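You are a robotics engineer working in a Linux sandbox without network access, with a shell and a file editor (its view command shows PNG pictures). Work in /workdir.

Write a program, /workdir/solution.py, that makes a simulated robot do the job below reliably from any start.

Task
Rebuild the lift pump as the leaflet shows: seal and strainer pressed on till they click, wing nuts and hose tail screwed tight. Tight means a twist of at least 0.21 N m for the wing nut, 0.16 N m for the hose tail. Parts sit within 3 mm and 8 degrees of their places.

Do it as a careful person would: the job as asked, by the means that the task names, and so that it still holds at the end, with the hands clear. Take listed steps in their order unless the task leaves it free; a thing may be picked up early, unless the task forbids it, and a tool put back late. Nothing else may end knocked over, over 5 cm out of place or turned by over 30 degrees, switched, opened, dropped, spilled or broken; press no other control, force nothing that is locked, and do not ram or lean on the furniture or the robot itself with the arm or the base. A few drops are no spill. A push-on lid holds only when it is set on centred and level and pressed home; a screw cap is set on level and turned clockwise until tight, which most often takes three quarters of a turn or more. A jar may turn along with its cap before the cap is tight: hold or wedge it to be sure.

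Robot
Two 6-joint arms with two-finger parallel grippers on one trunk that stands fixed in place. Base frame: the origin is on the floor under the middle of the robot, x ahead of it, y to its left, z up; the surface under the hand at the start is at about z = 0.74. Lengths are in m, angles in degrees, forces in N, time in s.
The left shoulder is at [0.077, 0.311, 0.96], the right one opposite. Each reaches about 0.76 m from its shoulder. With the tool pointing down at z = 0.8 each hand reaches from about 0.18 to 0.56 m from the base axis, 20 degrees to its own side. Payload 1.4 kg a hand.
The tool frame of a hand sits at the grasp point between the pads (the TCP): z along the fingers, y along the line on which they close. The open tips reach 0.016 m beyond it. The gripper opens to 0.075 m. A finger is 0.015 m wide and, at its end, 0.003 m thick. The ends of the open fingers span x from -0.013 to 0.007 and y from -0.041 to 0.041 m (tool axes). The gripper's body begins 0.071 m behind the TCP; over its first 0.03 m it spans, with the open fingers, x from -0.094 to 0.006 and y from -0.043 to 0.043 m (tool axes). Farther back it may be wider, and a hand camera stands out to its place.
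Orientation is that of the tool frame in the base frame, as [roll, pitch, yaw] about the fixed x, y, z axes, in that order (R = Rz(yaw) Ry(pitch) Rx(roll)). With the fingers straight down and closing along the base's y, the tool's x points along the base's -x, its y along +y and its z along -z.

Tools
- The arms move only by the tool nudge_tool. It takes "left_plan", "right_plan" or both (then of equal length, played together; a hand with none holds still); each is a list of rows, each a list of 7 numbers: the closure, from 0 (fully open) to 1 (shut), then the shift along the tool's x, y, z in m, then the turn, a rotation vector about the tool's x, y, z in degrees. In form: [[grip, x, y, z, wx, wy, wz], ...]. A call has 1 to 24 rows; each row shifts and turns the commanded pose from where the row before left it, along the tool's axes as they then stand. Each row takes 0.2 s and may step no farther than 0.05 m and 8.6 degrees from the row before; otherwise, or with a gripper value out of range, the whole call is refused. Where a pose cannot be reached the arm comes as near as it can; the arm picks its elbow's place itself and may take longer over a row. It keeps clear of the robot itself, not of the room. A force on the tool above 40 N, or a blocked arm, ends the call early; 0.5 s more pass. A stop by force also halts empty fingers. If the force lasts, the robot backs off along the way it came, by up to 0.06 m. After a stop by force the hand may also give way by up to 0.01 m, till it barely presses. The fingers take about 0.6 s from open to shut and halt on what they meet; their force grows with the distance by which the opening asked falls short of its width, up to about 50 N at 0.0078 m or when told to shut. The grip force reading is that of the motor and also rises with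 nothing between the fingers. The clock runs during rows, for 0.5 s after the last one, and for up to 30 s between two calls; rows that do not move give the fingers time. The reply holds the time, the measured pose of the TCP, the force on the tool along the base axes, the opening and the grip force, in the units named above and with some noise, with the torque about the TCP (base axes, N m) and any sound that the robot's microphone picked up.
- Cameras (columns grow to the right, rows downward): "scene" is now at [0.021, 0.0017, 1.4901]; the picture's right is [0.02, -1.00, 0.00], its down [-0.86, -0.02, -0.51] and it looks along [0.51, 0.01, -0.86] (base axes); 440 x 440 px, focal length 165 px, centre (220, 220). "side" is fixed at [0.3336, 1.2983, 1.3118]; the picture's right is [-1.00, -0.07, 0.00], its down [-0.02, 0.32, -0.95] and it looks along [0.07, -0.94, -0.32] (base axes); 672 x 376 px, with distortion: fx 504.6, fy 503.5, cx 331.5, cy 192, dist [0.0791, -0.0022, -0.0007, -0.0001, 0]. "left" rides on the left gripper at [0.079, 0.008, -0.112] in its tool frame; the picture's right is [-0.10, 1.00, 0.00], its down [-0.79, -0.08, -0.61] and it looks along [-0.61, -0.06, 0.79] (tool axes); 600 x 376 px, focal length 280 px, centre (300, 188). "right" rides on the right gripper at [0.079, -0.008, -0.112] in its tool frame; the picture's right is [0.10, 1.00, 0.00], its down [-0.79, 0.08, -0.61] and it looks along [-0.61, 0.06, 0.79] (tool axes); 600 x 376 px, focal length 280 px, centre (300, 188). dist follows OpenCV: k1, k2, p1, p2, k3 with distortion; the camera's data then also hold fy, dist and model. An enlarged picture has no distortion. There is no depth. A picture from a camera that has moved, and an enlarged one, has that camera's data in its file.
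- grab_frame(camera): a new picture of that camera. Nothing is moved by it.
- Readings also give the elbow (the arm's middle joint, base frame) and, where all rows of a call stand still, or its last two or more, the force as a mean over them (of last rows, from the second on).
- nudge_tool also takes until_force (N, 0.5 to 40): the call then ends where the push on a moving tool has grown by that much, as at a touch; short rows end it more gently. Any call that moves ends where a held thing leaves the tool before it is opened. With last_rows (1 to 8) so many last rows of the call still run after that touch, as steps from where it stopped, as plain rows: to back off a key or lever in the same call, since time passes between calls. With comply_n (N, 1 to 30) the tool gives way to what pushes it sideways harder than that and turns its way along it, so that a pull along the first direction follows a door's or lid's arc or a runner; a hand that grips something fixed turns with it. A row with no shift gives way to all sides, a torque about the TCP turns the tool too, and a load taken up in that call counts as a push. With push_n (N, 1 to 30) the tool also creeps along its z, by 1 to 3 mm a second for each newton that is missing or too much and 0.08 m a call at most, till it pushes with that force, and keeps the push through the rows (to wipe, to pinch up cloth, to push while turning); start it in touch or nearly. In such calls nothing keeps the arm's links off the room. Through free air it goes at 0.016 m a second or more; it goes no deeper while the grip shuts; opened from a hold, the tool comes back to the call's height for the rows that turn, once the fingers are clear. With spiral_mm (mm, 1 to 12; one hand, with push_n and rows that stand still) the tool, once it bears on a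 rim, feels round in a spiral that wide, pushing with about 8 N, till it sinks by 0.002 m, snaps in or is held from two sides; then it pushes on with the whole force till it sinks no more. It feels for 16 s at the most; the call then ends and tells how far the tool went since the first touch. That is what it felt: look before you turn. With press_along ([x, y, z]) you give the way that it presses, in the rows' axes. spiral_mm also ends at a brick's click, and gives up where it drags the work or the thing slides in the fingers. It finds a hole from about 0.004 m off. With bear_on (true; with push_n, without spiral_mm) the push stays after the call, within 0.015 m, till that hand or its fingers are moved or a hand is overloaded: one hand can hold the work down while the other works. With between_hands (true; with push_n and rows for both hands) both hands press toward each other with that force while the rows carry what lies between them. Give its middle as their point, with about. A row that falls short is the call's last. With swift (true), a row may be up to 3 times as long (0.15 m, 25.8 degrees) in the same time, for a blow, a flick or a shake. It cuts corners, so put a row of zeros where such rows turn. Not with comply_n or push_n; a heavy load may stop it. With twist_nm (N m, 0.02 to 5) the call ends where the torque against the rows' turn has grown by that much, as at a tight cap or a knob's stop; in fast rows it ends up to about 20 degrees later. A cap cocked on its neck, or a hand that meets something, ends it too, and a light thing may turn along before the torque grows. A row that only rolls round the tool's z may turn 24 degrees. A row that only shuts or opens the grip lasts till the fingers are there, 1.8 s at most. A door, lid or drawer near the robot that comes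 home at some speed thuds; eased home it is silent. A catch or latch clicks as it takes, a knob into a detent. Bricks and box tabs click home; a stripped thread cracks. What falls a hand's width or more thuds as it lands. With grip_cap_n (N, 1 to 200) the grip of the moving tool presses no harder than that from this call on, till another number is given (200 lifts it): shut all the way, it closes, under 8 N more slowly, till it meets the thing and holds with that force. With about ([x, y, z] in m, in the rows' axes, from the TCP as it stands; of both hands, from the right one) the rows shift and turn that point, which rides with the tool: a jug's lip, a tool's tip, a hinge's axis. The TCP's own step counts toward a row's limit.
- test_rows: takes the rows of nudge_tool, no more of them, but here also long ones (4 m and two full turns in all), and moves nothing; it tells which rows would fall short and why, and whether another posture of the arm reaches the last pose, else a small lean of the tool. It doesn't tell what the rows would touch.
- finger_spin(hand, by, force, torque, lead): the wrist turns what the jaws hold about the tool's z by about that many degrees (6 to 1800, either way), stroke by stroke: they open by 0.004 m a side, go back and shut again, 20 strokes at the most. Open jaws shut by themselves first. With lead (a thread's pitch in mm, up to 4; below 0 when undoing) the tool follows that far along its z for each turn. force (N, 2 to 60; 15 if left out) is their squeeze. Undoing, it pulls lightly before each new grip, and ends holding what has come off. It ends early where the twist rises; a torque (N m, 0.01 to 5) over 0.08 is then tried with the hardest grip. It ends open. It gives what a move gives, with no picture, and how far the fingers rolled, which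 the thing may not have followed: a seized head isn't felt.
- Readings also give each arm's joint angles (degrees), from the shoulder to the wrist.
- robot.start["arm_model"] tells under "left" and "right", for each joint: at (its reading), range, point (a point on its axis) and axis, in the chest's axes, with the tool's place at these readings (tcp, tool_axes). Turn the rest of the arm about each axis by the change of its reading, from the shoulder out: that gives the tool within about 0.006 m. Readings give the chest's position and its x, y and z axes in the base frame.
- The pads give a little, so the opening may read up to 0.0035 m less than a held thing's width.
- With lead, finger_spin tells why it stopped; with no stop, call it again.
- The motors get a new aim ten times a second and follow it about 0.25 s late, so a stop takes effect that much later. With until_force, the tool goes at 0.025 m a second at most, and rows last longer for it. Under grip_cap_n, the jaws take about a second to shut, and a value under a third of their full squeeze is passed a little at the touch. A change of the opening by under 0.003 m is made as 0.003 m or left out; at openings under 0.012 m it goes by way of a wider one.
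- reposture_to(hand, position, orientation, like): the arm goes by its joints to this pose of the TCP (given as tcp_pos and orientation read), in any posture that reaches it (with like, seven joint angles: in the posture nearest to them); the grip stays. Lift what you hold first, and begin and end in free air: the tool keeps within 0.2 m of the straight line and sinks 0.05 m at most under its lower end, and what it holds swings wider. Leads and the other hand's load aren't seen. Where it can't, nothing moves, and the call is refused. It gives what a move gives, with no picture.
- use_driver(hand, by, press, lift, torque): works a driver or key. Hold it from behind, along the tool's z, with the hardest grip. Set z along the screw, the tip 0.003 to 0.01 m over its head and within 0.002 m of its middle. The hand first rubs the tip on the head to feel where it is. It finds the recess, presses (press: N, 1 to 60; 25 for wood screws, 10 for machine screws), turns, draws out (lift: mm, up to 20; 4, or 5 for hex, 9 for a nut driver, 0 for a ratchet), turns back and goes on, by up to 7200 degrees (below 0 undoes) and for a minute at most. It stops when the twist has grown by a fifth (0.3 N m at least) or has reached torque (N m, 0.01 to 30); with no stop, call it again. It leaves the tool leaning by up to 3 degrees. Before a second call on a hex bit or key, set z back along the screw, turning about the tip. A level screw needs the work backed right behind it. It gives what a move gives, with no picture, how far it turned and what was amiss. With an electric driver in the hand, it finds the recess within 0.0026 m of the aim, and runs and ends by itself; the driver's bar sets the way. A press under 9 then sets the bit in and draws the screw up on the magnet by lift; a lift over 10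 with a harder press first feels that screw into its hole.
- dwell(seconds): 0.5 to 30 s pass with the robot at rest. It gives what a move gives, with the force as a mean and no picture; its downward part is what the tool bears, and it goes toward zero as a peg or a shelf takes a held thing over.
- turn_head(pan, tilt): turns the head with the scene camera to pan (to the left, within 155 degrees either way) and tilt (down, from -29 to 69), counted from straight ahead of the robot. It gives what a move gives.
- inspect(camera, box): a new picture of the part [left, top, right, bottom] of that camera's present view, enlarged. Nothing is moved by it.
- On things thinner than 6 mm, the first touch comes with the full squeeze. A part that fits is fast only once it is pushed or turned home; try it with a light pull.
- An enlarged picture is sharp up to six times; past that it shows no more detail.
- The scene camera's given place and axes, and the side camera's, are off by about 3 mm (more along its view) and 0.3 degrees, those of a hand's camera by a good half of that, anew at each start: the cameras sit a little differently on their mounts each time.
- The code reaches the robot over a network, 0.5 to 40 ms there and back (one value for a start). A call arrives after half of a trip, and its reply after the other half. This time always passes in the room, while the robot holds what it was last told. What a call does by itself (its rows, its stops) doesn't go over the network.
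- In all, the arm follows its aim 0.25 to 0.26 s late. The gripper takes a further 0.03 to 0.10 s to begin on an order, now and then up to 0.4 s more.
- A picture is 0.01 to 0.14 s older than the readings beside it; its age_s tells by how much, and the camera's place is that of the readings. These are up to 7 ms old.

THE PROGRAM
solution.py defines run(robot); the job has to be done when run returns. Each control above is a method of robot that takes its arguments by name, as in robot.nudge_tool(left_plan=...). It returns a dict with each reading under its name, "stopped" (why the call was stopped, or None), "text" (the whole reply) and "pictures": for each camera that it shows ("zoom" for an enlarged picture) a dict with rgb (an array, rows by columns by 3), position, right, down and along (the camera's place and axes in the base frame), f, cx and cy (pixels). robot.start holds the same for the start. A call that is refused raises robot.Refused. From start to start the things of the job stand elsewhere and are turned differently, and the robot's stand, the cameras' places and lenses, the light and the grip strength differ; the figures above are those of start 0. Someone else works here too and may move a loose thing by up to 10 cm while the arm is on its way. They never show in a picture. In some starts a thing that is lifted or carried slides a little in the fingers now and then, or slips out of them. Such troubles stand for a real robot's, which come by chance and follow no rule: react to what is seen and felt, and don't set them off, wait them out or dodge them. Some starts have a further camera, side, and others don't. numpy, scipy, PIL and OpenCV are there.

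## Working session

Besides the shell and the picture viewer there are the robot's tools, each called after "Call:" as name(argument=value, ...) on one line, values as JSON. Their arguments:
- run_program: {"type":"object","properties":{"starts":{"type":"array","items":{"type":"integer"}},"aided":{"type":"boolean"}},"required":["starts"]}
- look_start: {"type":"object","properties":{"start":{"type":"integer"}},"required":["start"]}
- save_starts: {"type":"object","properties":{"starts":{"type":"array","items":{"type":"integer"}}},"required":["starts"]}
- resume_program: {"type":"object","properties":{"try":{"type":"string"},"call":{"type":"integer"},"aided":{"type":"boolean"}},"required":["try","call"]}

Start 0 reads:
time_s: 0.0
left_tcp_pos: [0.2603, 0.4673, 0.9924]
left_orientation: [179.3, 0.4, -179.8]
left_wrist_force: [0.0, -0.7, -0.3]
left_wrist_torque: [0.01, 0.0, 0.02]
left_opening: 0.075
left_gripper_force: 0.1
left_joint angles: [-34.3, 4.6, 0.0, 96.9, 77.7, 90.3, -34.0]
left_elbow: [0.094, 0.323, 1.2229]
right_tcp_pos: [0.3076, -0.1315, 0.9931]
right_orientation: [179.3, 0.3, -179.9]
right_wrist_force: [0.3, 0.6, -0.5]
right_wrist_torque: [0.02, -0.04, -0.03]
right_opening: 0.075
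right_gripper_force: 0.1
right_joint angles: [29.9, 13.7, 0.0, 86.2, 79.5, 89.6, 29.7]
right_elbow: [0.1319, -0.2588, 1.2159]
chest position: [-0.0001, 0.0, 0.9601]
chest axes: [[1.0, -0.0002, 0.0], [0.0002, 1.0, 0.0], [0.0, 0.0, 1.0]]
head pan, tilt: [1.4, 59.6]
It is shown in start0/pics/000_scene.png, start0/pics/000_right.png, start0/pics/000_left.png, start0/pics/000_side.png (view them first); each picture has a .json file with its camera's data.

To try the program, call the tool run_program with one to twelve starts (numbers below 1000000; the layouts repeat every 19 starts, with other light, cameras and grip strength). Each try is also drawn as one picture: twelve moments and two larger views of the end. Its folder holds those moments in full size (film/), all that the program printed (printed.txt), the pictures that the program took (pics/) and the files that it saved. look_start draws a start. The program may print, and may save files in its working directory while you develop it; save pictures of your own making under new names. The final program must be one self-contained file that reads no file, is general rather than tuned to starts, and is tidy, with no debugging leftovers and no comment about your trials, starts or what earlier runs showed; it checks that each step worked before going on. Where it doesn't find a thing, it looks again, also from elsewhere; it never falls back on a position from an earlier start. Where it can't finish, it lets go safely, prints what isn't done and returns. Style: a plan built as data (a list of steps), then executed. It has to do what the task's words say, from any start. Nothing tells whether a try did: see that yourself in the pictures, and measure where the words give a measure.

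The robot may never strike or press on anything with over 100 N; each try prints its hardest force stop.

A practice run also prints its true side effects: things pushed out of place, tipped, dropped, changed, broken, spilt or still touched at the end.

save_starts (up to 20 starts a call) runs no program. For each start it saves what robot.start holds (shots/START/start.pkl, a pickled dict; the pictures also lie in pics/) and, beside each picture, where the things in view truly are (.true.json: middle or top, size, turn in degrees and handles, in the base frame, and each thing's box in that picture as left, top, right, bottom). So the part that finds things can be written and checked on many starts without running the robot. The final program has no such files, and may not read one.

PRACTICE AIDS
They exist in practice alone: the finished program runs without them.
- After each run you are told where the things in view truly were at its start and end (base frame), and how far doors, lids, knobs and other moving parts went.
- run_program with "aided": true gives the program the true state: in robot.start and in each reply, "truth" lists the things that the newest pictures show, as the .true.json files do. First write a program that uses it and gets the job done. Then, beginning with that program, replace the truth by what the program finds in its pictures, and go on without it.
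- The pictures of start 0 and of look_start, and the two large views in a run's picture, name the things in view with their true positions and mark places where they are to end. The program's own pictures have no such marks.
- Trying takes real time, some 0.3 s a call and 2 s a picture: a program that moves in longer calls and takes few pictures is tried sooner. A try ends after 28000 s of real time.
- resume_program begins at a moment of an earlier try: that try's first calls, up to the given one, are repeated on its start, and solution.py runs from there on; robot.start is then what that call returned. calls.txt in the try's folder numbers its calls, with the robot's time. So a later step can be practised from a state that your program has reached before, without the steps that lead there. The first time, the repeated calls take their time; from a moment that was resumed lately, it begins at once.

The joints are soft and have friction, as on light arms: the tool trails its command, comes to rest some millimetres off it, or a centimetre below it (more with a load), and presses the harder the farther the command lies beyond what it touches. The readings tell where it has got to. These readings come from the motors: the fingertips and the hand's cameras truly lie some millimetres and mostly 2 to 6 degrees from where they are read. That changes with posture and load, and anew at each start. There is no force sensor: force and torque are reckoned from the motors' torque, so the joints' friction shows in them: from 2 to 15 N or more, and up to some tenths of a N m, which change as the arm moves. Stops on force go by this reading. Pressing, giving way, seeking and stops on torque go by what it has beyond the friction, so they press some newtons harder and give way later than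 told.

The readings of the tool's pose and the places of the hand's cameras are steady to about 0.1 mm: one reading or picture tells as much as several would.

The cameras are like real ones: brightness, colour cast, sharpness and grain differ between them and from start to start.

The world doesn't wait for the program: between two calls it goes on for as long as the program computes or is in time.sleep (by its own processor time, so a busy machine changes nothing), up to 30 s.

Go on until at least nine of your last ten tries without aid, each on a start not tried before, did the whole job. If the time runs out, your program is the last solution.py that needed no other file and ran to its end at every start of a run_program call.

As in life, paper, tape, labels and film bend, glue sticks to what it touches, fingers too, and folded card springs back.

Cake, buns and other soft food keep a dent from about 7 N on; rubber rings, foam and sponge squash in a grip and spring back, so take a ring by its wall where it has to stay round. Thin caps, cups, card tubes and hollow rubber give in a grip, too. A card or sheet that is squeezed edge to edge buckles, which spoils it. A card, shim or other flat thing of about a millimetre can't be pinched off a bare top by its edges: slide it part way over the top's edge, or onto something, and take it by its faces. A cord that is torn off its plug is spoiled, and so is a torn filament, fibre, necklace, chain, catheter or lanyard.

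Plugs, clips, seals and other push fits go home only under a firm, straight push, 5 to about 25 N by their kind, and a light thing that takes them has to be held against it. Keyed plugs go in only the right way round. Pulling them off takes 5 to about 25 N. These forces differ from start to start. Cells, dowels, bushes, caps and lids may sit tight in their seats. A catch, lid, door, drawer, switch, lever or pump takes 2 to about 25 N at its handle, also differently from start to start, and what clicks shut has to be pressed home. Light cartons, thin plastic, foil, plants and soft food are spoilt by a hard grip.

```bash
cd /workdir; ls -laR . | head -50; for f in start0/pics/*.json; do echo $f; cat $f; echo; done; nproc; free -g; python3 -c "import cv2, scipy, numpy, sys; print(cv2.__version__, scipy.__version__, numpy.__version__, sys.version)"
```

```text
.:
total 16
drwxr-xr-x  4 agent agent 4096 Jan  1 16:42 .
drwxr-xr-x 22 root  root  4096 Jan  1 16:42 ..
drwxr-xr-x  2 agent agent 4096 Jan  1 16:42 pics
drwxr-xr-x  3 agent agent 4096 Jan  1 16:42 start0

./pics:
total 8
drwxr-xr-x 2 agent agent 4096 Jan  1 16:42 .
drwxr-xr-x 4 agent agent 4096 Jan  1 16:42 ..

./start0:
total 12
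drwxr-xr-x 3 agent agent 4096 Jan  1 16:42 .
drwxr-xr-x 4 agent agent 4096 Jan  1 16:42 ..
drwxr-xr-x 2 agent agent 4096 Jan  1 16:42 pics

./start0/pics:
total 1404
drwxr-xr-x 2 agent agent   4096 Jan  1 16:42 .
drwxr-xr-x 3 agent agent   4096 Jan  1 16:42 ..
-rw-r--r-- 1 agent agent    198 Jan  1  1970 000_left.json
-rw-r--r-- 1 agent agent 348589 Jan  1  1970 000_left.png
-rw-r--r-- 1 agent agent    197 Jan  1  1970 000_right.json
-rw-r--r-- 1 agent agent 351259 Jan  1  1970 000_right.png
-rw-r--r-- 1 agent agent    197 Jan  1  1970 000_scene.json
-rw-r--r-- 1 agent agent 319409 Jan  1  1970 000_scene.png
-rw-r--r-- 1 agent agent    277 Jan  1  1970 000_side.json
-rw-r--r-- 1 agent agent 385602 Jan  1  1970 000_side.png
start0/pics/000_left.json
{"position": [0.1807, 0.4731, 1.1038], "right": [0.0937, 0.9955, 0.0127], "down": [0.783, -0.0816, 0.6166], "along": [0.6149, -0.0478, -0.7871], "f": 280.2, "cx": 300.0, "cy": 188.0, "age_s": 0.036}
start0/pics/000_right.json
{"position": [0.2283, -0.1406, 1.1045], "right": [-0.0995, 0.995, 0.0108], "down": [0.7836, 0.0717, 0.617], "along": [0.6132, 0.0699, -0.7868], "f": 280.2, "cx": 300.0, "cy": 188.0, "age_s": 0.032}
start0/pics/000_scene.json
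{"position": [0.021, 0.0017, 1.4901], "right": [0.0248, -0.9997, 0.0], "down": [-0.8623, -0.0214, -0.5059], "along": [0.5058, 0.0126, -0.8626], "f": 165.4, "cx": 220.0, "cy": 220.0, "age_s": 0.042}
start0/pics/000_side.json
{"position": [0.3336, 1.2983, 1.3118], "right": [-0.9976, -0.0692, 0.0], "down": [-0.0224, 0.3227, -0.9462], "along": [0.0655, -0.944, -0.3235], "f": 504.6, "cx": 331.5, "cy": 192.0, "fy": 503.5, "dist": [0.0791, -0.0022, -0.0007, -0.0001, 0], "model": "radial", "age_s": 0.03}
2
               total        used        free      shared  buff/cache   available
Mem:               3           0           3           0           0           3
Swap:              0           0           0
4.12.0 1.16.1 2.3.5 3.13.15 (main, Aug  5 2026, 12:25:43) [GCC 15.3.0]
```

View /workdir/start0/pics/000_scene.png

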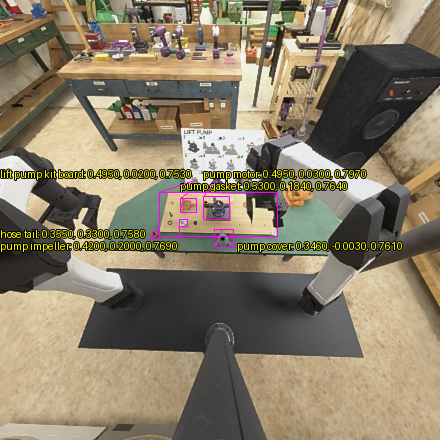

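View /workdir/start0/pics/000_right.png

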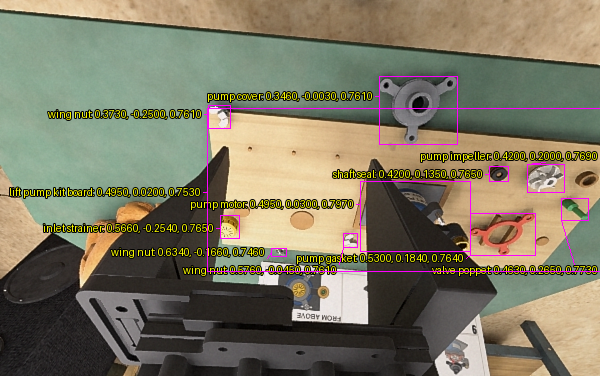

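View /workdir/start0/pics/000_left.png

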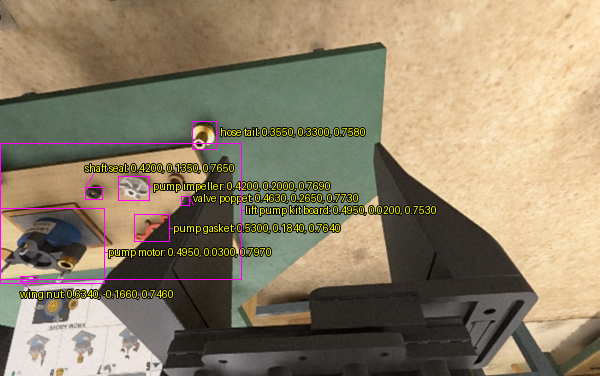

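View /workdir/start0/pics/000_side.png

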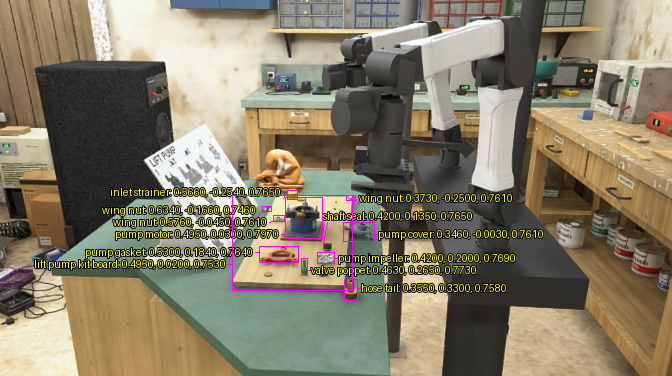

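Call:
save_starts(starts=[0,1,2,3,4,5,6,7,8,9,10,11,12,13,14,15,16,17,18])

```text
shots/0: start.pkl, pics/000_scene.true.json, pics/000_right.true.json, pics/000_left.true.json, pics/000_side.true.json
shots/1: start.pkl, pics/000_scene.true.json, pics/000_right.true.json, pics/000_left.true.json, pics/000_side.true.json
shots/2: start.pkl, pics/000_scene.true.json, pics/000_right.true.json, pics/000_left.true.json, pics/000_side.true.json
shots/3: start.pkl, pics/000_scene.true.json, pics/000_right.true.json, pics/000_left.true.json, pics/000_side.true.json
shots/4: start.pkl, pics/000_scene.true.json, pics/000_right.true.json, pics/000_left.true.json, pics/000_side.true.json
shots/5: start.pkl, pics/000_scene.true.json, pics/000_right.true.json, pics/000_left.true.json, pics/000_side.true.json
shots/6: start.pkl, pics/000_scene.true.json, pics/000_right.true.json, pics/000_left.true.json, pics/000_side.true.json
shots/7: start.pkl, pics/000_scene.true.json, pics/000_right.true.json, pics/000_left.true.json, pics/000_side.true.json
shots/8: start.pkl, pics/000_scene.true.json, pics/000_right.true.json, pics/000_left.true.json, pics/000_side.true.json
shots/9: start.pkl, pics/000_scene.true.json, pics/000_right.true.json, pics/000_left.true.json, pics/000_side.true.json
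shots/10: start.pkl, pics/000_scene.true.json, pics/000_right.true.json, pics/000_left.true.json, pics/000_side.true.json
shots/11: start.pkl, pics/000_scene.true.json, pics/000_right.true.json, pics/000_left.true.json, pics/000_side.true.json
shots/12: start.pkl, pics/000_scene.true.json, pics/000_right.true.json, pics/000_left.true.json, pics/000_side.true.json
shots/13: start.pkl, pics/000_scene.true.json, pics/000_right.true.json, pics/000_left.true.json, pics/000_side.true.json
shots/14: start.pkl, pics/000_scene.true.json, pics/000_right.true.json, pics/000_left.true.json, pics/000_side.true.json
shots/15: start.pkl, pics/000_scene.true.json, pics/000_right.true.json, pics/000_left.true.json, pics/000_side.true.json
shots/16: start.pkl, pics/000_scene.true.json, pics/000_right.true.json, pics/000_left.true.json, pics/000_side.true.json
shots/17: start.pkl, pics/000_scene.true.json, pics/000_right.true.json, pics/000_left.true.json, pics/000_side.true.json
shots/18: start.pkl, pics/000_scene.true.json, pics/000_right.true.json, pics/000_left.true.json, pics/000_side.true.json
```

```bash
cd /workdir; cat > solution.py <<'EOF'
import numpy as np, cv2
def save(n, p):
    cv2.imwrite(n, p['rgb'][:, :, ::-1])
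    print(n, p['rgb'].shape, {k: v for k, v in p.items() if k != 'rgb'})
def run(robot):
    print({k: v for k, v in robot.start.items() if k != 'pictures'})
    r = robot.inspect(camera='scene', box=[175, 115, 265, 185])
    print(r['text'])
    save('z1.png', r['pictures']['zoom'])
    r = robot.inspect(camera='scene', box=[150, 175, 290, 260])
    save('z2.png', r['pictures']['zoom'])
    r = robot.inspect(camera='scene', box=[195, 190, 245, 230])
    save('z3.png', r['pictures']['zoom'])
    r = robot.inspect(camera='side', box=[260, 180, 360, 260])
    save('z4.png', r['pictures']['zoom'])
    r = robot.turn_head(pan=0, tilt=40)
    print(r['text'])
    print(r.keys(), r['pictures'].keys())
EOF
```

```text
(no output)
```

Call:
run_program(starts=[0], aided=true)

```text
start 0: the program ran to its end; ended at 1 s after 5 calls; force stops 0; side effects: none; picture: runs/002_start0/film.png
truly, at the start (base frame, m): pump impeller middle [0.42, 0.2, 0.769], turned -90.0 degrees; pump gasket middle [0.53, 0.184, 0.764], turned -90.0 degrees; pump cover middle [0.346, -0.003, 0.761], turned 7.0 degrees; valve poppet middle [0.463, 0.265, 0.773], turned -56.0 degrees; shaft seal middle [0.42, 0.135, 0.765], turned -90.0 degrees; wing nut middle [0.634, -0.166, 0.746], turned 55.0 degrees; wing nut middle [0.576, -0.045, 0.761], turned -156.0 degrees; wing nut middle [0.373, -0.25, 0.761], turned 33.0 degrees; inlet strainer middle [0.566, -0.254, 0.765], turned 16.0 degrees; hose tail middle [0.355, 0.33, 0.758], turned 46.0 degrees; pump motor middle [0.495, 0.03, 0.797], turned -90.0 degrees; lift pump kit board middle [0.495, 0.02, 0.753], turned -90.0 degrees
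truly, at the end (base frame, m): pump impeller middle [0.42, 0.2, 0.769], turned -90.0 degrees; pump gasket middle [0.53, 0.184, 0.764], turned -90.0 degrees; pump cover middle [0.346, -0.003, 0.761], turned 7.0 degrees; valve poppet middle [0.463, 0.265, 0.773], turned -56.0 degrees; shaft seal middle [0.42, 0.135, 0.765], turned -90.0 degrees; wing nut middle [0.634, -0.166, 0.746], turned 55.0 degrees; wing nut middle [0.576, -0.045, 0.761], turned -156.0 degrees; wing nut middle [0.373, -0.25, 0.761], turned 33.0 degrees; inlet strainer middle [0.566, -0.254, 0.765], turned 16.0 degrees; hose tail middle [0.355, 0.33, 0.758], turned 46.0 degrees; pump motor middle [0.495, 0.03, 0.797], turned -90.0 degrees; lift pump kit board middle [0.495, 0.02, 0.753], turned -90.0 degrees
671, 0.0], [-0.8671, -0.498, -0.0109], [0.0059, 0.0116, -0.9999]], 'slides': [False, False, False, False, False, False, False], 'tcp': [0.3075, -0.1313, 0.0331], 'tool_axes': [[-1.0, -0.0024, -0.0059], [-0.0025, 0.9999, 0.0116], [0.0059, 0.0116, -0.9999]]}}}
4.89 times; it has an f, cx and cy of its own
z1.png (440, 440, 3) {'position': array([0.0211, 0.0017, 1.4901]), 'right': array([ 0.025 , -0.9997,  0.    ]), 'down': array([-0.8623, -0.0215, -0.5059]), 'along': array([ 0.5057,  0.0126, -0.8626]), 'f': 808.4, 'cx': 220.0, 'cy': 562.2, 'age_s': 0.025}
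z2.png (440, 440, 3) {'position': array([0.021 , 0.0017, 1.4901]), 'right': array([ 0.025 , -0.9997,  0.    ]), 'down': array([-0.8623, -0.0216, -0.5059]), 'along': array([ 0.5058,  0.0126, -0.8626]), 'f': 519.7, 'cx': 220.0, 'cy': 227.9, 'age_s': 0.045}
z3.png (440, 440, 3) {'position': array([0.021 , 0.0017, 1.4901]), 'right': array([ 0.025 , -0.9997,  0.    ]), 'down': array([-0.8623, -0.0216, -0.5059]), 'along': array([ 0.5058,  0.0127, -0.8626]), 'f': 1455.2, 'cx': 220.0, 'cy': 308.0, 'age_s': 0.032}
z4.png (378, 672, 3) {'position': array([0.3336, 1.2983, 1.3118]), 'right': array([-0.9976, -0.0692,  0.    ]), 'down': array([-0.0224,  0.3227, -0.9462]), 'along': array([ 0.0655, -0.944 , -0.3235]), 'f': 2378.0, 'cx': 436.9, 'cy': 56.7, 'age_s': 0.05}
time_s: 1.4
left_tcp_pos: [0.2602, 0.4674, 0.9924]
left_orientation: [179.3, 0.4, -179.8]
left_wrist_force: [-0.6, -0.4, 0.8]
left_wrist_torque: [-0.01, 0.02, 0.02]
left_opening: 0.075
left_gripper_force: 0.0
left_joint angles: [-34.3, 4.6, 0.0, 96.9, 77.7, 90.4, -34.0]
left_elbow: [0.094, 0.323, 1.2229]
right_tcp_pos: [0.3076, -0.1314, 0.9931]
right_orientation: [179.3, 0.4, -179.9]
right_wrist_force: [-0.2, 0.3, 0.1]
right_wrist_torque: [0.0, -0.03, -0.01]
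right_opening: 0.075
right_gripper_force: 0.1
right_joint angles: [29.9, 13.7, 0.0, 86.2, 79.5, 89.6, 29.7]
right_elbow: [0.1319, -0.2588, 1.2159]
chest position: [-0.0001, 0.0, 0.9601]
chest axes: [[1.0, 0.0, 0.0], [0.0, 1.0, 0.0], [0.0, 0.0, 1.0]]
head pan, tilt: [0.1, 40.0]
dict_keys(['stopped', 'text', 'time_s', 'left_tcp_pos', 'left_orientation', 'left_wrist_force', 'left_wrist_torque', 'left_opening', 'left_gripper_force', 'left_joint angles', 'left_elbow', 'right_tcp_pos', 'right_orientation', 'right_wrist_force', 'right_wrist_torque', 'right_opening', 'right_gripper_force', 'right_joint angles', 'right_elbow', 'chest position', 'chest axes', 'head pan, tilt', 'truth', 'pictures']) dict_keys([])
```

```bash
cd /workdir; ls -R runs | head -50; cat runs/002_start0/printed.txt | head -c 7000; cat runs/002_start0/calls.txt; cat shots/0/pics/000_right.true.json
```

```text
runs:
002_start0

runs/002_start0:
calls.txt
film
film.png
pics
printed.txt
solution.py
z1.png
z2.png
z3.png
z4.png

runs/002_start0/film:
00_0s.png
01_0s.png
02_0s.png
03_0s.png
04_0s.png
05_0s.png
06_1s.png
07_1s.png
08_1s.png
09_1s.png
10_1s.png
11_1s.png

runs/002_start0/pics:
000_left.json
000_left.png
000_right.json
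000_right.png
000_scene.json
000_scene.png
000_side.json
000_side.png
001_zoom.json
001_zoom.png
002_zoom.json
002_zoom.png
003_zoom.json
003_zoom.png
004_zoom.json
004_zoom.png
{'stopped': None, 'text': 'time_s: 0.0\nleft_tcp_pos: [0.2603, 0.4673, 0.9924]\nleft_orientation: [179.3, 0.4, -179.8]\nleft_wrist_force: [0.0, -0.7, -0.3]\nleft_wrist_torque: [0.01, 0.0, 0.02]\nleft_opening: 0.075\nleft_gripper_force: 0.1\nleft_joint angles: [-34.3, 4.6, 0.0, 96.9, 77.7, 90.3, -34.0]\nleft_elbow: [0.094, 0.323, 1.2229]\nright_tcp_pos: [0.3076, -0.1315, 0.9931]\nright_orientation: [179.3, 0.3, -179.9]\nright_wrist_force: [0.3, 0.6, -0.5]\nright_wrist_torque: [0.02, -0.04, -0.03]\nright_opening: 0.075\nright_gripper_force: 0.1\nright_joint angles: [29.9, 13.7, 0.0, 86.2, 79.5, 89.6, 29.7]\nright_elbow: [0.1319, -0.2588, 1.2159]\nchest position: [-0.0001, 0.0, 0.9601]\nchest axes: [[1.0, -0.0002, 0.0], [0.0002, 1.0, 0.0], [0.0, 0.0, 1.0]]\nhead pan, tilt: [1.4, 59.6]', 'time_s': 0.0, 'left_tcp_pos': [0.2603, 0.4673, 0.9924], 'left_orientation': [179.3, 0.4, -179.8], 'left_wrist_force': [0.0, -0.7, -0.3], 'left_wrist_torque': [0.01, 0.0, 0.02], 'left_opening': 0.075, 'left_gripper_force': 0.1, 'left_joint angles': [-34.3, 4.6, 0.0, 96.9, 77.7, 90.3, -34.0], 'left_elbow': [0.094, 0.323, 1.2229], 'right_tcp_pos': [0.3076, -0.1315, 0.9931], 'right_orientation': [179.3, 0.3, -179.9], 'right_wrist_force': [0.3, 0.6, -0.5], 'right_wrist_torque': [0.02, -0.04, -0.03], 'right_opening': 0.075, 'right_gripper_force': 0.1, 'right_joint angles': [29.9, 13.7, 0.0, 86.2, 79.5, 89.6, 29.7], 'right_elbow': [0.1319, -0.2588, 1.2159], 'chest position': [-0.0001, 0.0, 0.9601], 'chest axes': [[1.0, -0.0002, 0.0], [0.0002, 1.0, 0.0], [0.0, 0.0, 1.0]], 'head pan, tilt': [1.4, 59.6], 'truth': [{'name': 'pump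 impeller', 'centre': [0.42, 0.2, 0.769], 'size': [0.04, 0.04, 0.016], 'yaw': -90.0, 'tilt': 0, 'foot_top_z': [0.761, 0.777]}, {'name': 'pump gasket', 'centre': [0.53, 0.184, 0.764], 'size': [0.082, 0.09, 0.004], 'yaw': -90.0, 'tilt': 0, 'foot_top_z': [0.762, 0.766]}, {'name': 'pump cover', 'centre': [0.346, -0.003, 0.761], 'size': [0.082, 0.09, 0.024], 'yaw': 7.0, 'tilt': 13, 'foot_top_z': [0.74, 0.782]}, {'name': 'valve poppet', 'centre': [0.463, 0.265, 0.773], 'size': [0.014, 0.014, 0.038], 'yaw': -56.0, 'tilt': 0, 'foot_top_z': [0.754, 0.792]}, {'name': 'shaft seal', 'centre': [0.42, 0.135, 0.765], 'size': [0.02, 0.02, 0.008], 'yaw': -90.0, 'tilt': 0, 'foot_top_z': [0.761, 0.769]}, {'name': 'wing nut', 'centre': [0.634, -0.166, 0.746], 'size': [0.03, 0.014, 0.019], 'yaw': 55.0, 'tilt': 117, 'foot_top_z': [0.736, 0.757]}, {'name': 'wing nut', 'centre': [0.576, -0.045, 0.761], 'size': [0.03, 0.014, 0.019], 'yaw': -156.0, 'tilt': 90, 'foot_top_z': [0.754, 0.768]}, {'name': 'wing nut', 'centre': [0.373, -0.25, 0.761], 'size': [0.03, 0.014, 0.019], 'yaw': 33.0, 'tilt': 90, 'foot_top_z': [0.754, 0.768]}, {'name': 'inlet strainer', 'centre': [0.566, -0.254, 0.765], 'size': [0.034, 0.034, 0.022], 'yaw': 16.0, 'tilt': 0, 'foot_top_z': [0.754, 0.776]}, {'name': 'hose tail', 'centre': [0.355, 0.33, 0.758], 'size': [0.03, 0.03, 0.036], 'yaw': 46.0, 'tilt': 0, 'foot_top_z': [0.74, 0.775]}, {'name': 'pump motor', 'centre': [0.495, 0.03, 0.797], 'size': [0.13, 0.092, 0.085], 'yaw': -90.0, 'tilt': 0, 'foot_top_z': [0.754, 0.839]}, {'name': 'lift pump kit board', 'centre': [0.495, 0.02, 0.753], 'size': [0.58, 0.25, 0.026], 'yaw': -90.0, 'tilt': 0, 'foot_top_z': [0.74, 0.766]}], 'arm_model': {'left': {'at': [-34.26, 4.58, 0.0, 96.93, 77.73, 90.35, -34.02], 'range': [[-148.0, 173.0], [-88.0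, 118.0], [0.0, 0.0], [2.0, 175.0], [-88.0, 88.0], [2.0, 178.0], [-118.0, 118.0]], 'point': [[0.06, 0.3, -0.0409], [0.0765, 0.3112, 0.0], [0.0765, 0.3112, 0.0], [0.094, 0.3231, 0.2632], [0.3023, 0.465, 0.2731], [0.3357, 0.4878, 0.1996], [0.3033, 0.466, 0.1638]], 'axis': [[0.0, 0.0, -1.0], [-0.563, 0.8265, 0.0], [0.0, 0.0, 0.0], [-0.563, 0.8265, 0.0], [-0.563, 0.8265, 0.0], [0.8264, 0.563, 0.0132], [-0.0075, -0.0125, 0.9999]], 'slides': [False, False, False, False, False, False, False], 'tcp': [0.2603, 0.4675, 0.0324], 'tool_axes': [[-1.0, -0.0043, -0.0075], [-0.0044, 0.9999, 0.0124], [0.0075, 0.0125, -0.9999]]}, 'right': {'at': [29.87, 13.7, 0.0, 86.16, 79.51, 89.59, 29.73], 'range': [[-148.0, 173.0], [-88.0, 118.0], [0.0, 0.0], [2.0, 175.0], [-88.0, 88.0], [2.0, 178.0], [-118.0, 118.0]], 'point': [[0.06, -0.3, -0.0409], [0.0773, -0.29, 0.0], [0.0773, -0.29, 0.0], [0.1316, -0.2589, 0.2565], [0.3498, -0.1335, 0.2736], [0.3847, -0.1135, 0.2001], [0.3507, -0.1327, 0.1643]], 'axis': [[0.0, 0.0, 1.0], [-0.4981, 0.8671, 0.0], [0.0, 0.0, 0.0], [-0.4981, 0.8671, 0.0], [-0.4981, 0.8671, 0.0], [-0.8671, -0.498, -0.0109], [0.0059, 0.0116, -0.9999]], 'slides': [False, False, False, False, False, False, False], 'tcp': [0.3075, -0.1313, 0.0331], 'tool_axes': [[-1.0, -0.0024, -0.0059], [-0.0025, 0.9999, 0.0116], [0.0059, 0.0116, -0.9999]]}}}
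4.89 times; it has an f, cx and cy of its own
z1.png (440, 440, 3) {'position': array([0.0211, 0.0017, 1.4901]), 'right': array([ 0.025 , -0.9997,  0.    ]), 'down': array([-0.8623, -0.0215, -0.5059]), 'along': array([ 0.5057,  0.0126, -0.8626]), 'f': 808.4, 'cx': 220.0, 'cy': 562.2, 'age_s': 0.025}
z2.png (440, 440, 3) {'position': array([0.021 , 0.0017, 1.4901]), 'right': array([ 0.025 , -0.9997,  0.    ]), 'down': array([-0.8623, -0.0216, -0.5059]), 'along': array([ 0.5058,  0.0126, -0.8626]), 'f': 519.7, 'cx': 220.0, 'cy': 227.9, 'age_s': 0.045}
z3.png (440, 440, 3) {'position': array([0.021 , 0.0017, 1.4901]), 'right': array([ 0.025 , -0.9997,  0.    ]), 'down': array([-0.8623, -0.0216, -0.5059]), 'along': array([ 0.5058,  0.0127, -0.8626]), 'f': 1455.2, 'cx': 220.0, 'cy': 308.0, 'age_s': 0.032}
z4.png (378, 672, 3) {'position': array([0.3336, 1.2983, 1.3118]), 'right': array([-0.9976, -0.0692,  0.    ]), 'down': array([-0.0224,  0.3227, -0.9462]), 'along': array([ 0.0655, -0.944 , -0.3235]), 'f': 2378.0, 'cx': 436.9, 'cy': 56.7, 'age_s': 0.05}
time_s: 1.4
left_tcp_pos: [0.2602, 0.4674, 0.9924]
left_orientation: [179.3, 0.4, -179.8]
left_wrist_force: [-0.6, -0.4, 0.8]
left_wrist_torque: [-0.01, 0.02, 0.02]
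left_opening: 0.075
left_gripper_force: 0.0
left_joint angles: [-34.3, 4.6, 0.0, 96.9, 77.7, 90.4, -34.0]
left_elbow: [0.094, 0.323, 1.2229]
right_tcp_pos: [0.3076, -0.1314, 0.9931]
right_orientation: [179.3, 0.4, -179.9]
right_wrist_force: [-0.2, 0.3, 0.1]
right_wrist_torque: [0.0, -0.03, -0.01]
right_opening: 0.075
right_gripper_force: 0.1
right_joint angles: [29.9, 13.7, 0.0, 86.2, 79.5, 89.6, 29.7]
right_elbow: [0.1319, -0.2588, 1.2159]
chest position: [-0.0001, 0.0, 0.9601]
chest axes: [[1.0, 0.0, 0.0], [0.0, 1.0, 0.0], [0.0, 0.0, 1.0]]
head pan, tilt: [0.1, 40.0]
dict_keys(['stopped', 'text', 'time_s', 'left_tcp_pos', 'left_orientation', 'left_wrist_force', 'left_wrist_torque', 'left_opening', 'left_gripper_force', 'left_joint angles', 'left_elbow', 'right_tcp_pos', 'right_orientation', 'right_wrist_force', 'right_wrist_torque', 'right_opening', 'right_gripper_force', 'right_joint angles', 'right_elbow', 'chest position', 'chest axes', 'head pan, tilt', 'truth', 'pict1 0.1 s inspect
2 0.1 s inspect
3 0.1 s inspect
4 0.1 s inspect
5 1.4 s turn_head
{"time_s": 0.0, "things": [{"name": "pump impeller", "centre": [0.42, 0.2, 0.769], "size": [0.04, 0.04, 0.016], "yaw": -90.0, "tilt": 0, "foot_top_z": [0.761, 0.777], "box": [527, 164, 564, 192]}, {"name": "pump gasket", "centre": [0.53, 0.184, 0.764], "size": [0.082, 0.09, 0.004], "yaw": -90.0, "tilt": 0, "foot_top_z": [0.762, 0.766], "box": [470, 213, 535, 255]}, {"name": "pump cover", "centre": [0.346, -0.003, 0.761], "size": [0.082, 0.09, 0.024], "yaw": 7.0, "tilt": 13, "foot_top_z": [0.74, 0.782], "box": [379, 76, 457, 144]}, {"name": "valve poppet", "centre": [0.463, 0.265, 0.773], "size": [0.014, 0.014, 0.038], "yaw": -56.0, "tilt": 0, "foot_top_z": [0.754, 0.792], "box": [561, 198, 588, 220]}, {"name": "shaft seal",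 "centre": [0.42, 0.135, 0.765], "size": [0.02, 0.02, 0.008], "yaw": -90.0, "tilt": 0, "foot_top_z": [0.761, 0.769], "box": [489, 166, 508, 181]}, {"name": "wing nut", "centre": [0.634, -0.166, 0.746], "size": [0.03, 0.014, 0.019], "yaw": 55.0, "tilt": 117, "foot_top_z": [0.736, 0.757], "box": [271, 248, 286, 256]}, {"name": "wing nut", "centre": [0.576, -0.045, 0.761], "size": [0.03, 0.014, 0.019], "yaw": -156.0, "tilt": 90, "foot_top_z": [0.754, 0.768], "box": [343, 233, 357, 247]}, {"name": "wing nut", "centre": [0.373, -0.25, 0.761], "size": [0.03, 0.014, 0.019], "yaw": 33.0, "tilt": 90, "foot_top_z": [0.754, 0.768], "box": [208, 105, 230, 128]}, {"name": "inlet strainer", "centre": [0.566, -0.254, 0.765], "size": [0.034, 0.034, 0.022], "yaw": 16.0, "tilt": 0, "foot_top_z": [0.754, 0.776], "box": [220, 215, 239, 238]}, {"name": "hose tail", "centre": [0.355, 0.33, 0.758], "size": [0.03, 0.03, 0.036], "yaw": 46.0, "tilt": 0, "foot_top_z": [0.74, 0.775]}, {"name": "pump motor", "centre": [0.495, 0.03, 0.797], "size": [0.13, 0.092, 0.085], "yaw": -90.0, "tilt": 0, "foot_top_z": [0.754, 0.839], "box": [360, 181, 470, 251]}, {"name": "lift pump kit board", "centre": [0.495, 0.02, 0.753], "size": [0.58, 0.25, 0.026], "yaw": -90.0, "tilt": 0, "foot_top_z": [0.74, 0.766], "box": [207, 108, 600, 271]}]}
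```

View /workdir/runs/002_start0/film.png

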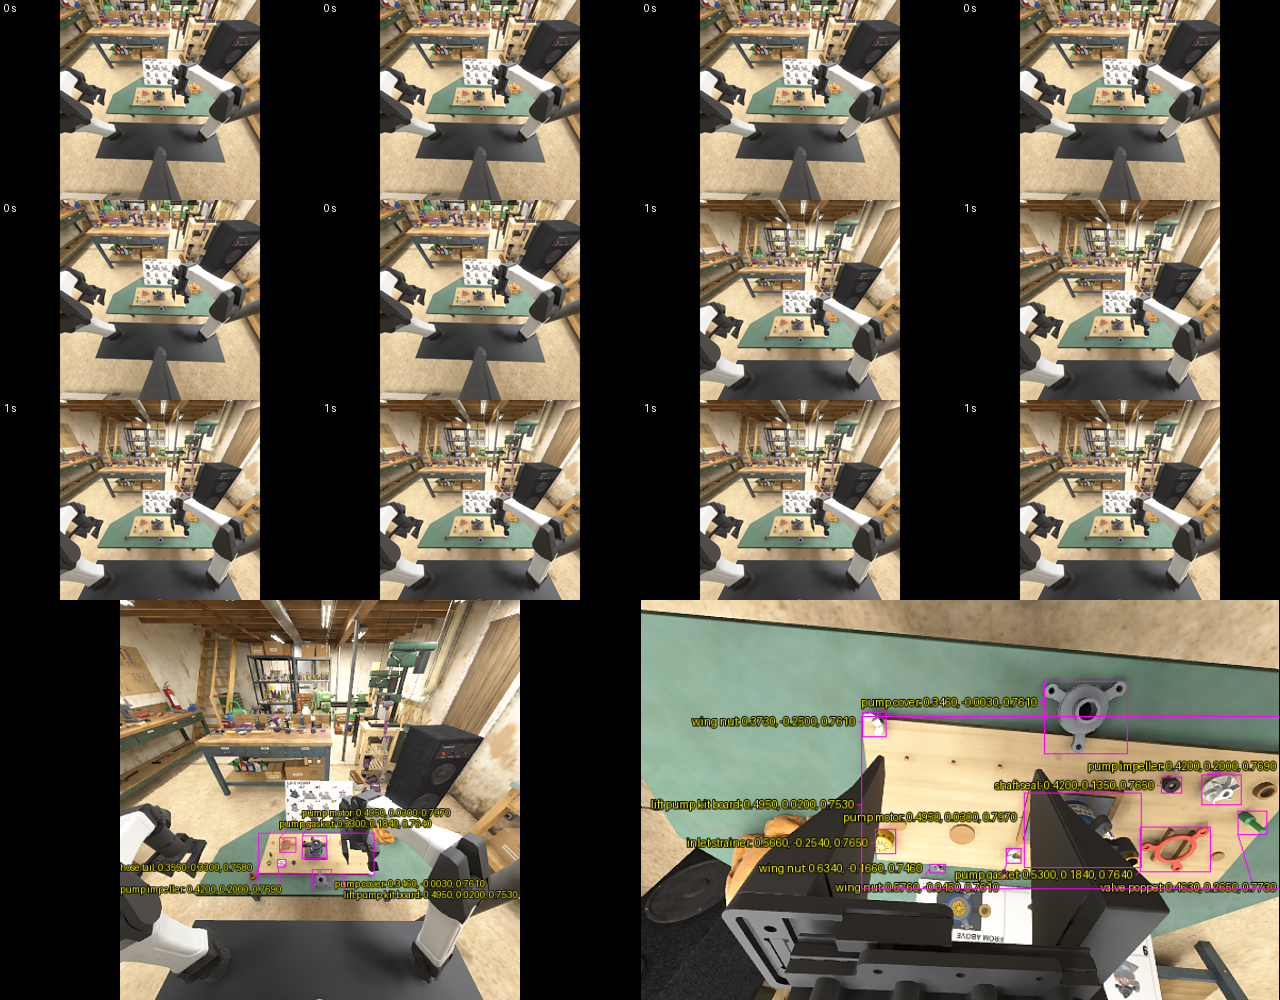

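View /workdir/runs/002_start0/z1.png

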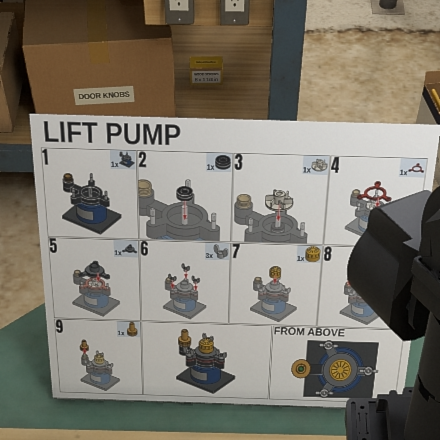

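View /workdir/runs/002_start0/z3.png

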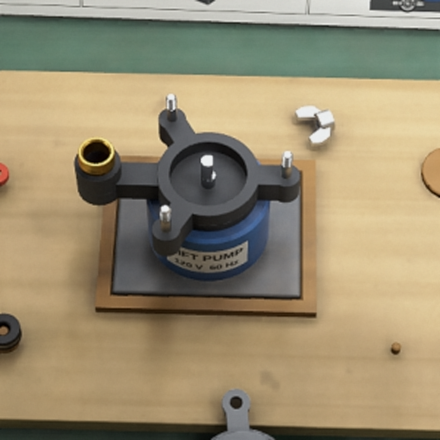

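View /workdir/runs/002_start0/z4.png

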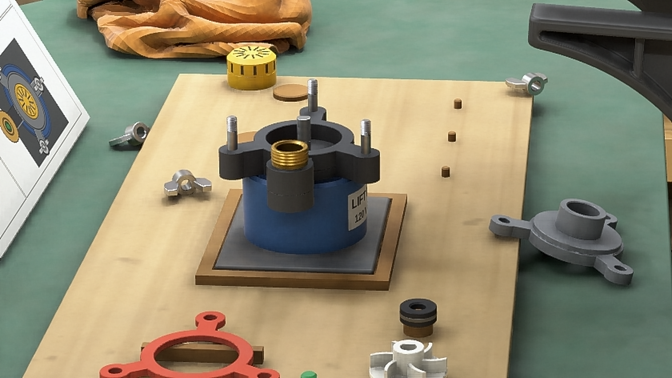

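```bash
cd /workdir; cat > t1.py <<'EOF'
import pickle, json, glob, numpy as np, cv2
for s in range(19):
    st = pickle.load(open(f'shots/{s}/start.pkl','rb'))
    T = {}
    for f in glob.glob(f'shots/{s}/pics/*.true.json'):
        for t in json.load(open(f))['things']:
            T[(t['name'], tuple(t['centre']))] = t
    print('==', s, st['left_tcp_pos'], st['right_tcp_pos'], st['head pan, tilt'], list(st['pictures']), [round(p['f']) for p in st['pictures'].values()])
    for k in sorted(T):
        t = T[k]
        print('   ', t['name'][:14].ljust(14), t['centre'], t['size'], t['yaw'], t['tilt'], t['foot_top_z'])
EOF
python3 t1.py > all_truth.txt; head -c 14000 all_truth.txt
```

```text
== 0 [0.2603, 0.4673, 0.9924] [0.3076, -0.1315, 0.9931] [1.4, 59.6] ['scene', 'right', 'left', 'side'] [165, 280, 280, 505]
    hose tail      [0.355, 0.33, 0.758] [0.03, 0.03, 0.036] 46.0 0 [0.74, 0.775]
    inlet strainer [0.566, -0.254, 0.765] [0.034, 0.034, 0.022] 16.0 0 [0.754, 0.776]
    lift pump kit  [0.495, 0.02, 0.753] [0.58, 0.25, 0.026] -90.0 0 [0.74, 0.766]
    pump cover     [0.346, -0.003, 0.761] [0.082, 0.09, 0.024] 7.0 13 [0.74, 0.782]
    pump gasket    [0.53, 0.184, 0.764] [0.082, 0.09, 0.004] -90.0 0 [0.762, 0.766]
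    pump impeller  [0.42, 0.2, 0.769] [0.04, 0.04, 0.016] -90.0 0 [0.761, 0.777]
    pump motor     [0.495, 0.03, 0.797] [0.13, 0.092, 0.085] -90.0 0 [0.754, 0.839]
    shaft seal     [0.42, 0.135, 0.765] [0.02, 0.02, 0.008] -90.0 0 [0.761, 0.769]
    valve poppet   [0.463, 0.265, 0.773] [0.014, 0.014, 0.038] -56.0 0 [0.754, 0.792]
    wing nut       [0.373, -0.25, 0.761] [0.03, 0.014, 0.019] 33.0 90 [0.754, 0.768]
    wing nut       [0.576, -0.045, 0.761] [0.03, 0.014, 0.019] -156.0 90 [0.754, 0.768]
    wing nut       [0.634, -0.166, 0.746] [0.03, 0.014, 0.019] 55.0 117 [0.736, 0.757]
== 1 [0.245, 0.4779, 1.0307] [0.255, -0.0984, 1.0245] [1.4, 59.2] ['scene', 'right', 'left', 'side'] [178, 280, 280, 505]
    hose tail      [0.568, 0.312, 0.772] [0.03, 0.03, 0.036] 95.0 0 [0.754, 0.789]
    inlet strainer [0.344, -0.129, 0.751] [0.034, 0.034, 0.022] -68.0 0 [0.74, 0.762]
    lift pump kit  [0.495, 0.07, 0.753] [0.58, 0.25, 0.026] -90.0 0 [0.74, 0.766]
    pump cover     [0.593, -0.157, 0.766] [0.082, 0.09, 0.024] -10.0 0 [0.754, 0.778]
    pump gasket    [0.53, 0.234, 0.764] [0.082, 0.09, 0.004] -90.0 0 [0.762, 0.766]
    pump impeller  [0.42, 0.25, 0.769] [0.04, 0.04, 0.016] -90.0 0 [0.761, 0.777]
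    pump motor     [0.495, 0.08, 0.797] [0.13, 0.092, 0.085] -90.0 0 [0.754, 0.839]
    shaft seal     [0.42, 0.185, 0.765] [0.02, 0.02, 0.008] -90.0 0 [0.761, 0.769]
    valve poppet   [0.61, 0.358, 0.773] [0.014, 0.014, 0.038] 148.0 0 [0.754, 0.792]
    wing nut       [0.323, 0.01, 0.747] [0.03, 0.014, 0.019] -26.0 90 [0.74, 0.754]
    wing nut       [0.402, -0.111, 0.761] [0.03, 0.014, 0.019] -21.0 90 [0.754, 0.768]
    wing nut       [0.493, -0.103, 0.761] [0.03, 0.014, 0.019] -164.0 90 [0.754, 0.768]
== 2 [0.2908, 0.4148, 0.992] [0.2893, -0.1688, 0.993] [-1.3, 58.1] ['scene', 'right', 'left', 'side'] [201, 280, 280, 505]
    hose tail      [0.421, 0.287, 0.758] [0.03, 0.03, 0.036] -1.0 0 [0.74, 0.775]
    inlet strainer [0.46, -0.215, 0.765] [0.034, 0.034, 0.022] 76.0 0 [0.754, 0.776]
    lift pump kit  [0.495, -0.03, 0.753] [0.58, 0.25, 0.026] -90.0 0 [0.74, 0.766]
    pump cover     [0.367, -0.227, 0.766] [0.082, 0.09, 0.024] 114.0 0 [0.754, 0.778]
    pump gasket    [0.53, 0.134, 0.764] [0.082, 0.09, 0.004] -90.0 0 [0.762, 0.766]
    pump impeller  [0.42, 0.15, 0.769] [0.04, 0.04, 0.016] -90.0 0 [0.761, 0.777]
    pump motor     [0.495, -0.02, 0.797] [0.13, 0.092, 0.085] -90.0 0 [0.754, 0.839]
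    shaft seal     [0.42, 0.085, 0.765] [0.02, 0.02, 0.008] -90.0 0 [0.761, 0.769]
    valve poppet   [0.519, 0.246, 0.773] [0.014, 0.014, 0.038] -74.0 0 [0.754, 0.792]
    wing nut       [0.32, -0.054, 0.747] [0.03, 0.014, 0.019] 82.0 90 [0.74, 0.754]
    wing nut       [0.325, 0.088, 0.747] [0.03, 0.014, 0.019] -122.0 90 [0.74, 0.754]
    wing nut       [0.442, -0.339, 0.747] [0.03, 0.014, 0.019] 68.0 90 [0.74, 0.754]
== 3 [0.2831, 0.4322, 0.9937] [0.2842, -0.1754, 0.9932] [-7.9, 53.9] ['scene', 'right', 'left', 'side'] [198, 280, 280, 440]
    hose tail      [0.641, 0.225, 0.758] [0.03, 0.03, 0.036] 81.0 0 [0.74, 0.775]
    inlet strainer [0.582, -0.241, 0.765] [0.034, 0.034, 0.022] 124.0 0 [0.754, 0.776]
    lift pump kit  [0.495, -0.03, 0.753] [0.58, 0.25, 0.026] -90.0 0 [0.74, 0.766]
    pump cover     [0.33, -0.041, 0.757] [0.082, 0.09, 0.024] -136.0 14 [0.732, 0.783]
    pump gasket    [0.53, 0.134, 0.764] [0.082, 0.09, 0.004] -90.0 0 [0.762, 0.766]
    pump impeller  [0.42, 0.15, 0.769] [0.04, 0.04, 0.016] -90.0 0 [0.761, 0.777]
    pump motor     [0.495, -0.02, 0.797] [0.13, 0.092, 0.085] -90.0 0 [0.754, 0.839]
    shaft seal     [0.42, 0.085, 0.765] [0.02, 0.02, 0.008] -90.0 0 [0.761, 0.769]
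    valve poppet   [0.343, 0.207, 0.759] [0.014, 0.014, 0.038] 71.0 0 [0.74, 0.778]
    wing nut       [0.451, -0.258, 0.761] [0.03, 0.014, 0.019] 142.0 90 [0.754, 0.768]
    wing nut       [0.539, -0.344, 0.747] [0.03, 0.014, 0.019] -11.0 90 [0.74, 0.754]
    wing nut       [0.631, -0.098, 0.749] [0.03, 0.014, 0.019] -103.0 76 [0.733, 0.764]
== 4 [0.2625, 0.465, 0.9918] [0.2995, -0.1456, 1.0233] [-7.2, 54.6] ['scene', 'right', 'left', 'side'] [196, 280, 280, 505]
    hose tail      [0.615, 0.292, 0.753] [0.03, 0.03, 0.036] 81.0 107 [0.727, 0.778]
    inlet strainer [0.292, -0.089, 0.751] [0.034, 0.034, 0.022] 120.0 0 [0.74, 0.762]
    lift pump kit  [0.445, 0.02, 0.753] [0.58, 0.25, 0.026] -90.0 0 [0.74, 0.766]
    pump cover     [0.312, 0.016, 0.764] [0.082, 0.09, 0.024] -28.0 14 [0.739, 0.789]
    pump gasket    [0.48, 0.184, 0.764] [0.082, 0.09, 0.004] -90.0 0 [0.762, 0.766]
    pump impeller  [0.37, 0.2, 0.769] [0.04, 0.04, 0.016] -90.0 0 [0.761, 0.777]
    pump motor     [0.445, 0.03, 0.797] [0.13, 0.092, 0.085] -90.0 0 [0.754, 0.839]
    shaft seal     [0.37, 0.135, 0.765] [0.02, 0.02, 0.008] -90.0 0 [0.761, 0.769]
    valve poppet   [0.42, 0.254, 0.773] [0.014, 0.014, 0.038] -34.0 0 [0.754, 0.792]
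    wing nut       [0.292, -0.219, 0.747] [0.03, 0.014, 0.019] 30.0 90 [0.74, 0.754]
    wing nut       [0.391, -0.287, 0.747] [0.03, 0.014, 0.019] -81.0 90 [0.74, 0.754]
    wing nut       [0.561, -0.239, 0.761] [0.03, 0.014, 0.019] 6.0 90 [0.754, 0.768]
== 5 [0.2978, 0.1504, 0.9939] [0.2589, -0.0893, 0.9927] [-0.2, 64.0] ['scene', 'right', 'left', 'side'] [184, 280, 280, 505]
    hose tail      [0.512, 0.251, 0.772] [0.03, 0.03, 0.036] 131.0 0 [0.754, 0.789]
    inlet strainer [0.489, 0.061, 0.765] [0.034, 0.034, 0.022] -13.0 0 [0.754, 0.776]
    lift pump kit  [0.395, 0.02, 0.753] [0.58, 0.25, 0.026] -90.0 0 [0.74, 0.766]
    lift pump leaf [0.662, -0.006, 0.873] [0.42, 0.193, 0.265] -94.0 0 [0.74, 1.005]
    pump cover     [0.332, -0.224, 0.766] [0.082, 0.09, 0.024] -43.0 0 [0.754, 0.778]
    pump gasket    [0.43, 0.184, 0.764] [0.082, 0.09, 0.004] -90.0 0 [0.762, 0.766]
    pump impeller  [0.32, 0.2, 0.769] [0.04, 0.04, 0.016] -90.0 0 [0.761, 0.777]
    pump motor     [0.395, 0.03, 0.797] [0.13, 0.092, 0.085] -90.0 0 [0.754, 0.839]
    shaft seal     [0.32, 0.135, 0.765] [0.02, 0.02, 0.008] -90.0 0 [0.761, 0.769]
    valve poppet   [0.244, 0.236, 0.759] [0.014, 0.014, 0.038] -81.0 0 [0.74, 0.778]
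    wing nut       [0.242, -0.118, 0.747] [0.03, 0.014, 0.019] -136.0 90 [0.74, 0.754]
    wing nut       [0.28, -0.071, 0.761] [0.03, 0.014, 0.019] -131.0 90 [0.754, 0.768]
    wing nut       [0.5, -0.057, 0.761] [0.03, 0.014, 0.019] 166.0 90 [0.754, 0.768]
== 6 [0.3104, 0.1253, 0.9933] [0.2901, -0.1659, 0.9932] [-1.8, 64.2] ['scene', 'right', 'left', 'side'] [190, 280, 280, 505]
    hose tail      [0.488, 0.271, 0.772] [0.03, 0.03, 0.036] -66.0 0 [0.754, 0.789]
    inlet strainer [0.239, -0.072, 0.751] [0.034, 0.034, 0.022] -6.0 0 [0.74, 0.762]
    lift pump kit  [0.395, 0.02, 0.753] [0.58, 0.25, 0.026] -90.0 0 [0.74, 0.766]
    lift pump leaf [0.666, 0.012, 0.873] [0.42, 0.193, 0.265] -91.0 0 [0.74, 1.005]Traceback (most recent call last):
  File "/workdir/t1.py", line 11, in <module>
    print('   ', t['name'][:14].ljust(14), t['centre'], t['size'], t['yaw'], t['tilt'], t['foot_top_z'])
                                                        ~^^^^^^^^
KeyError: 'size'
```

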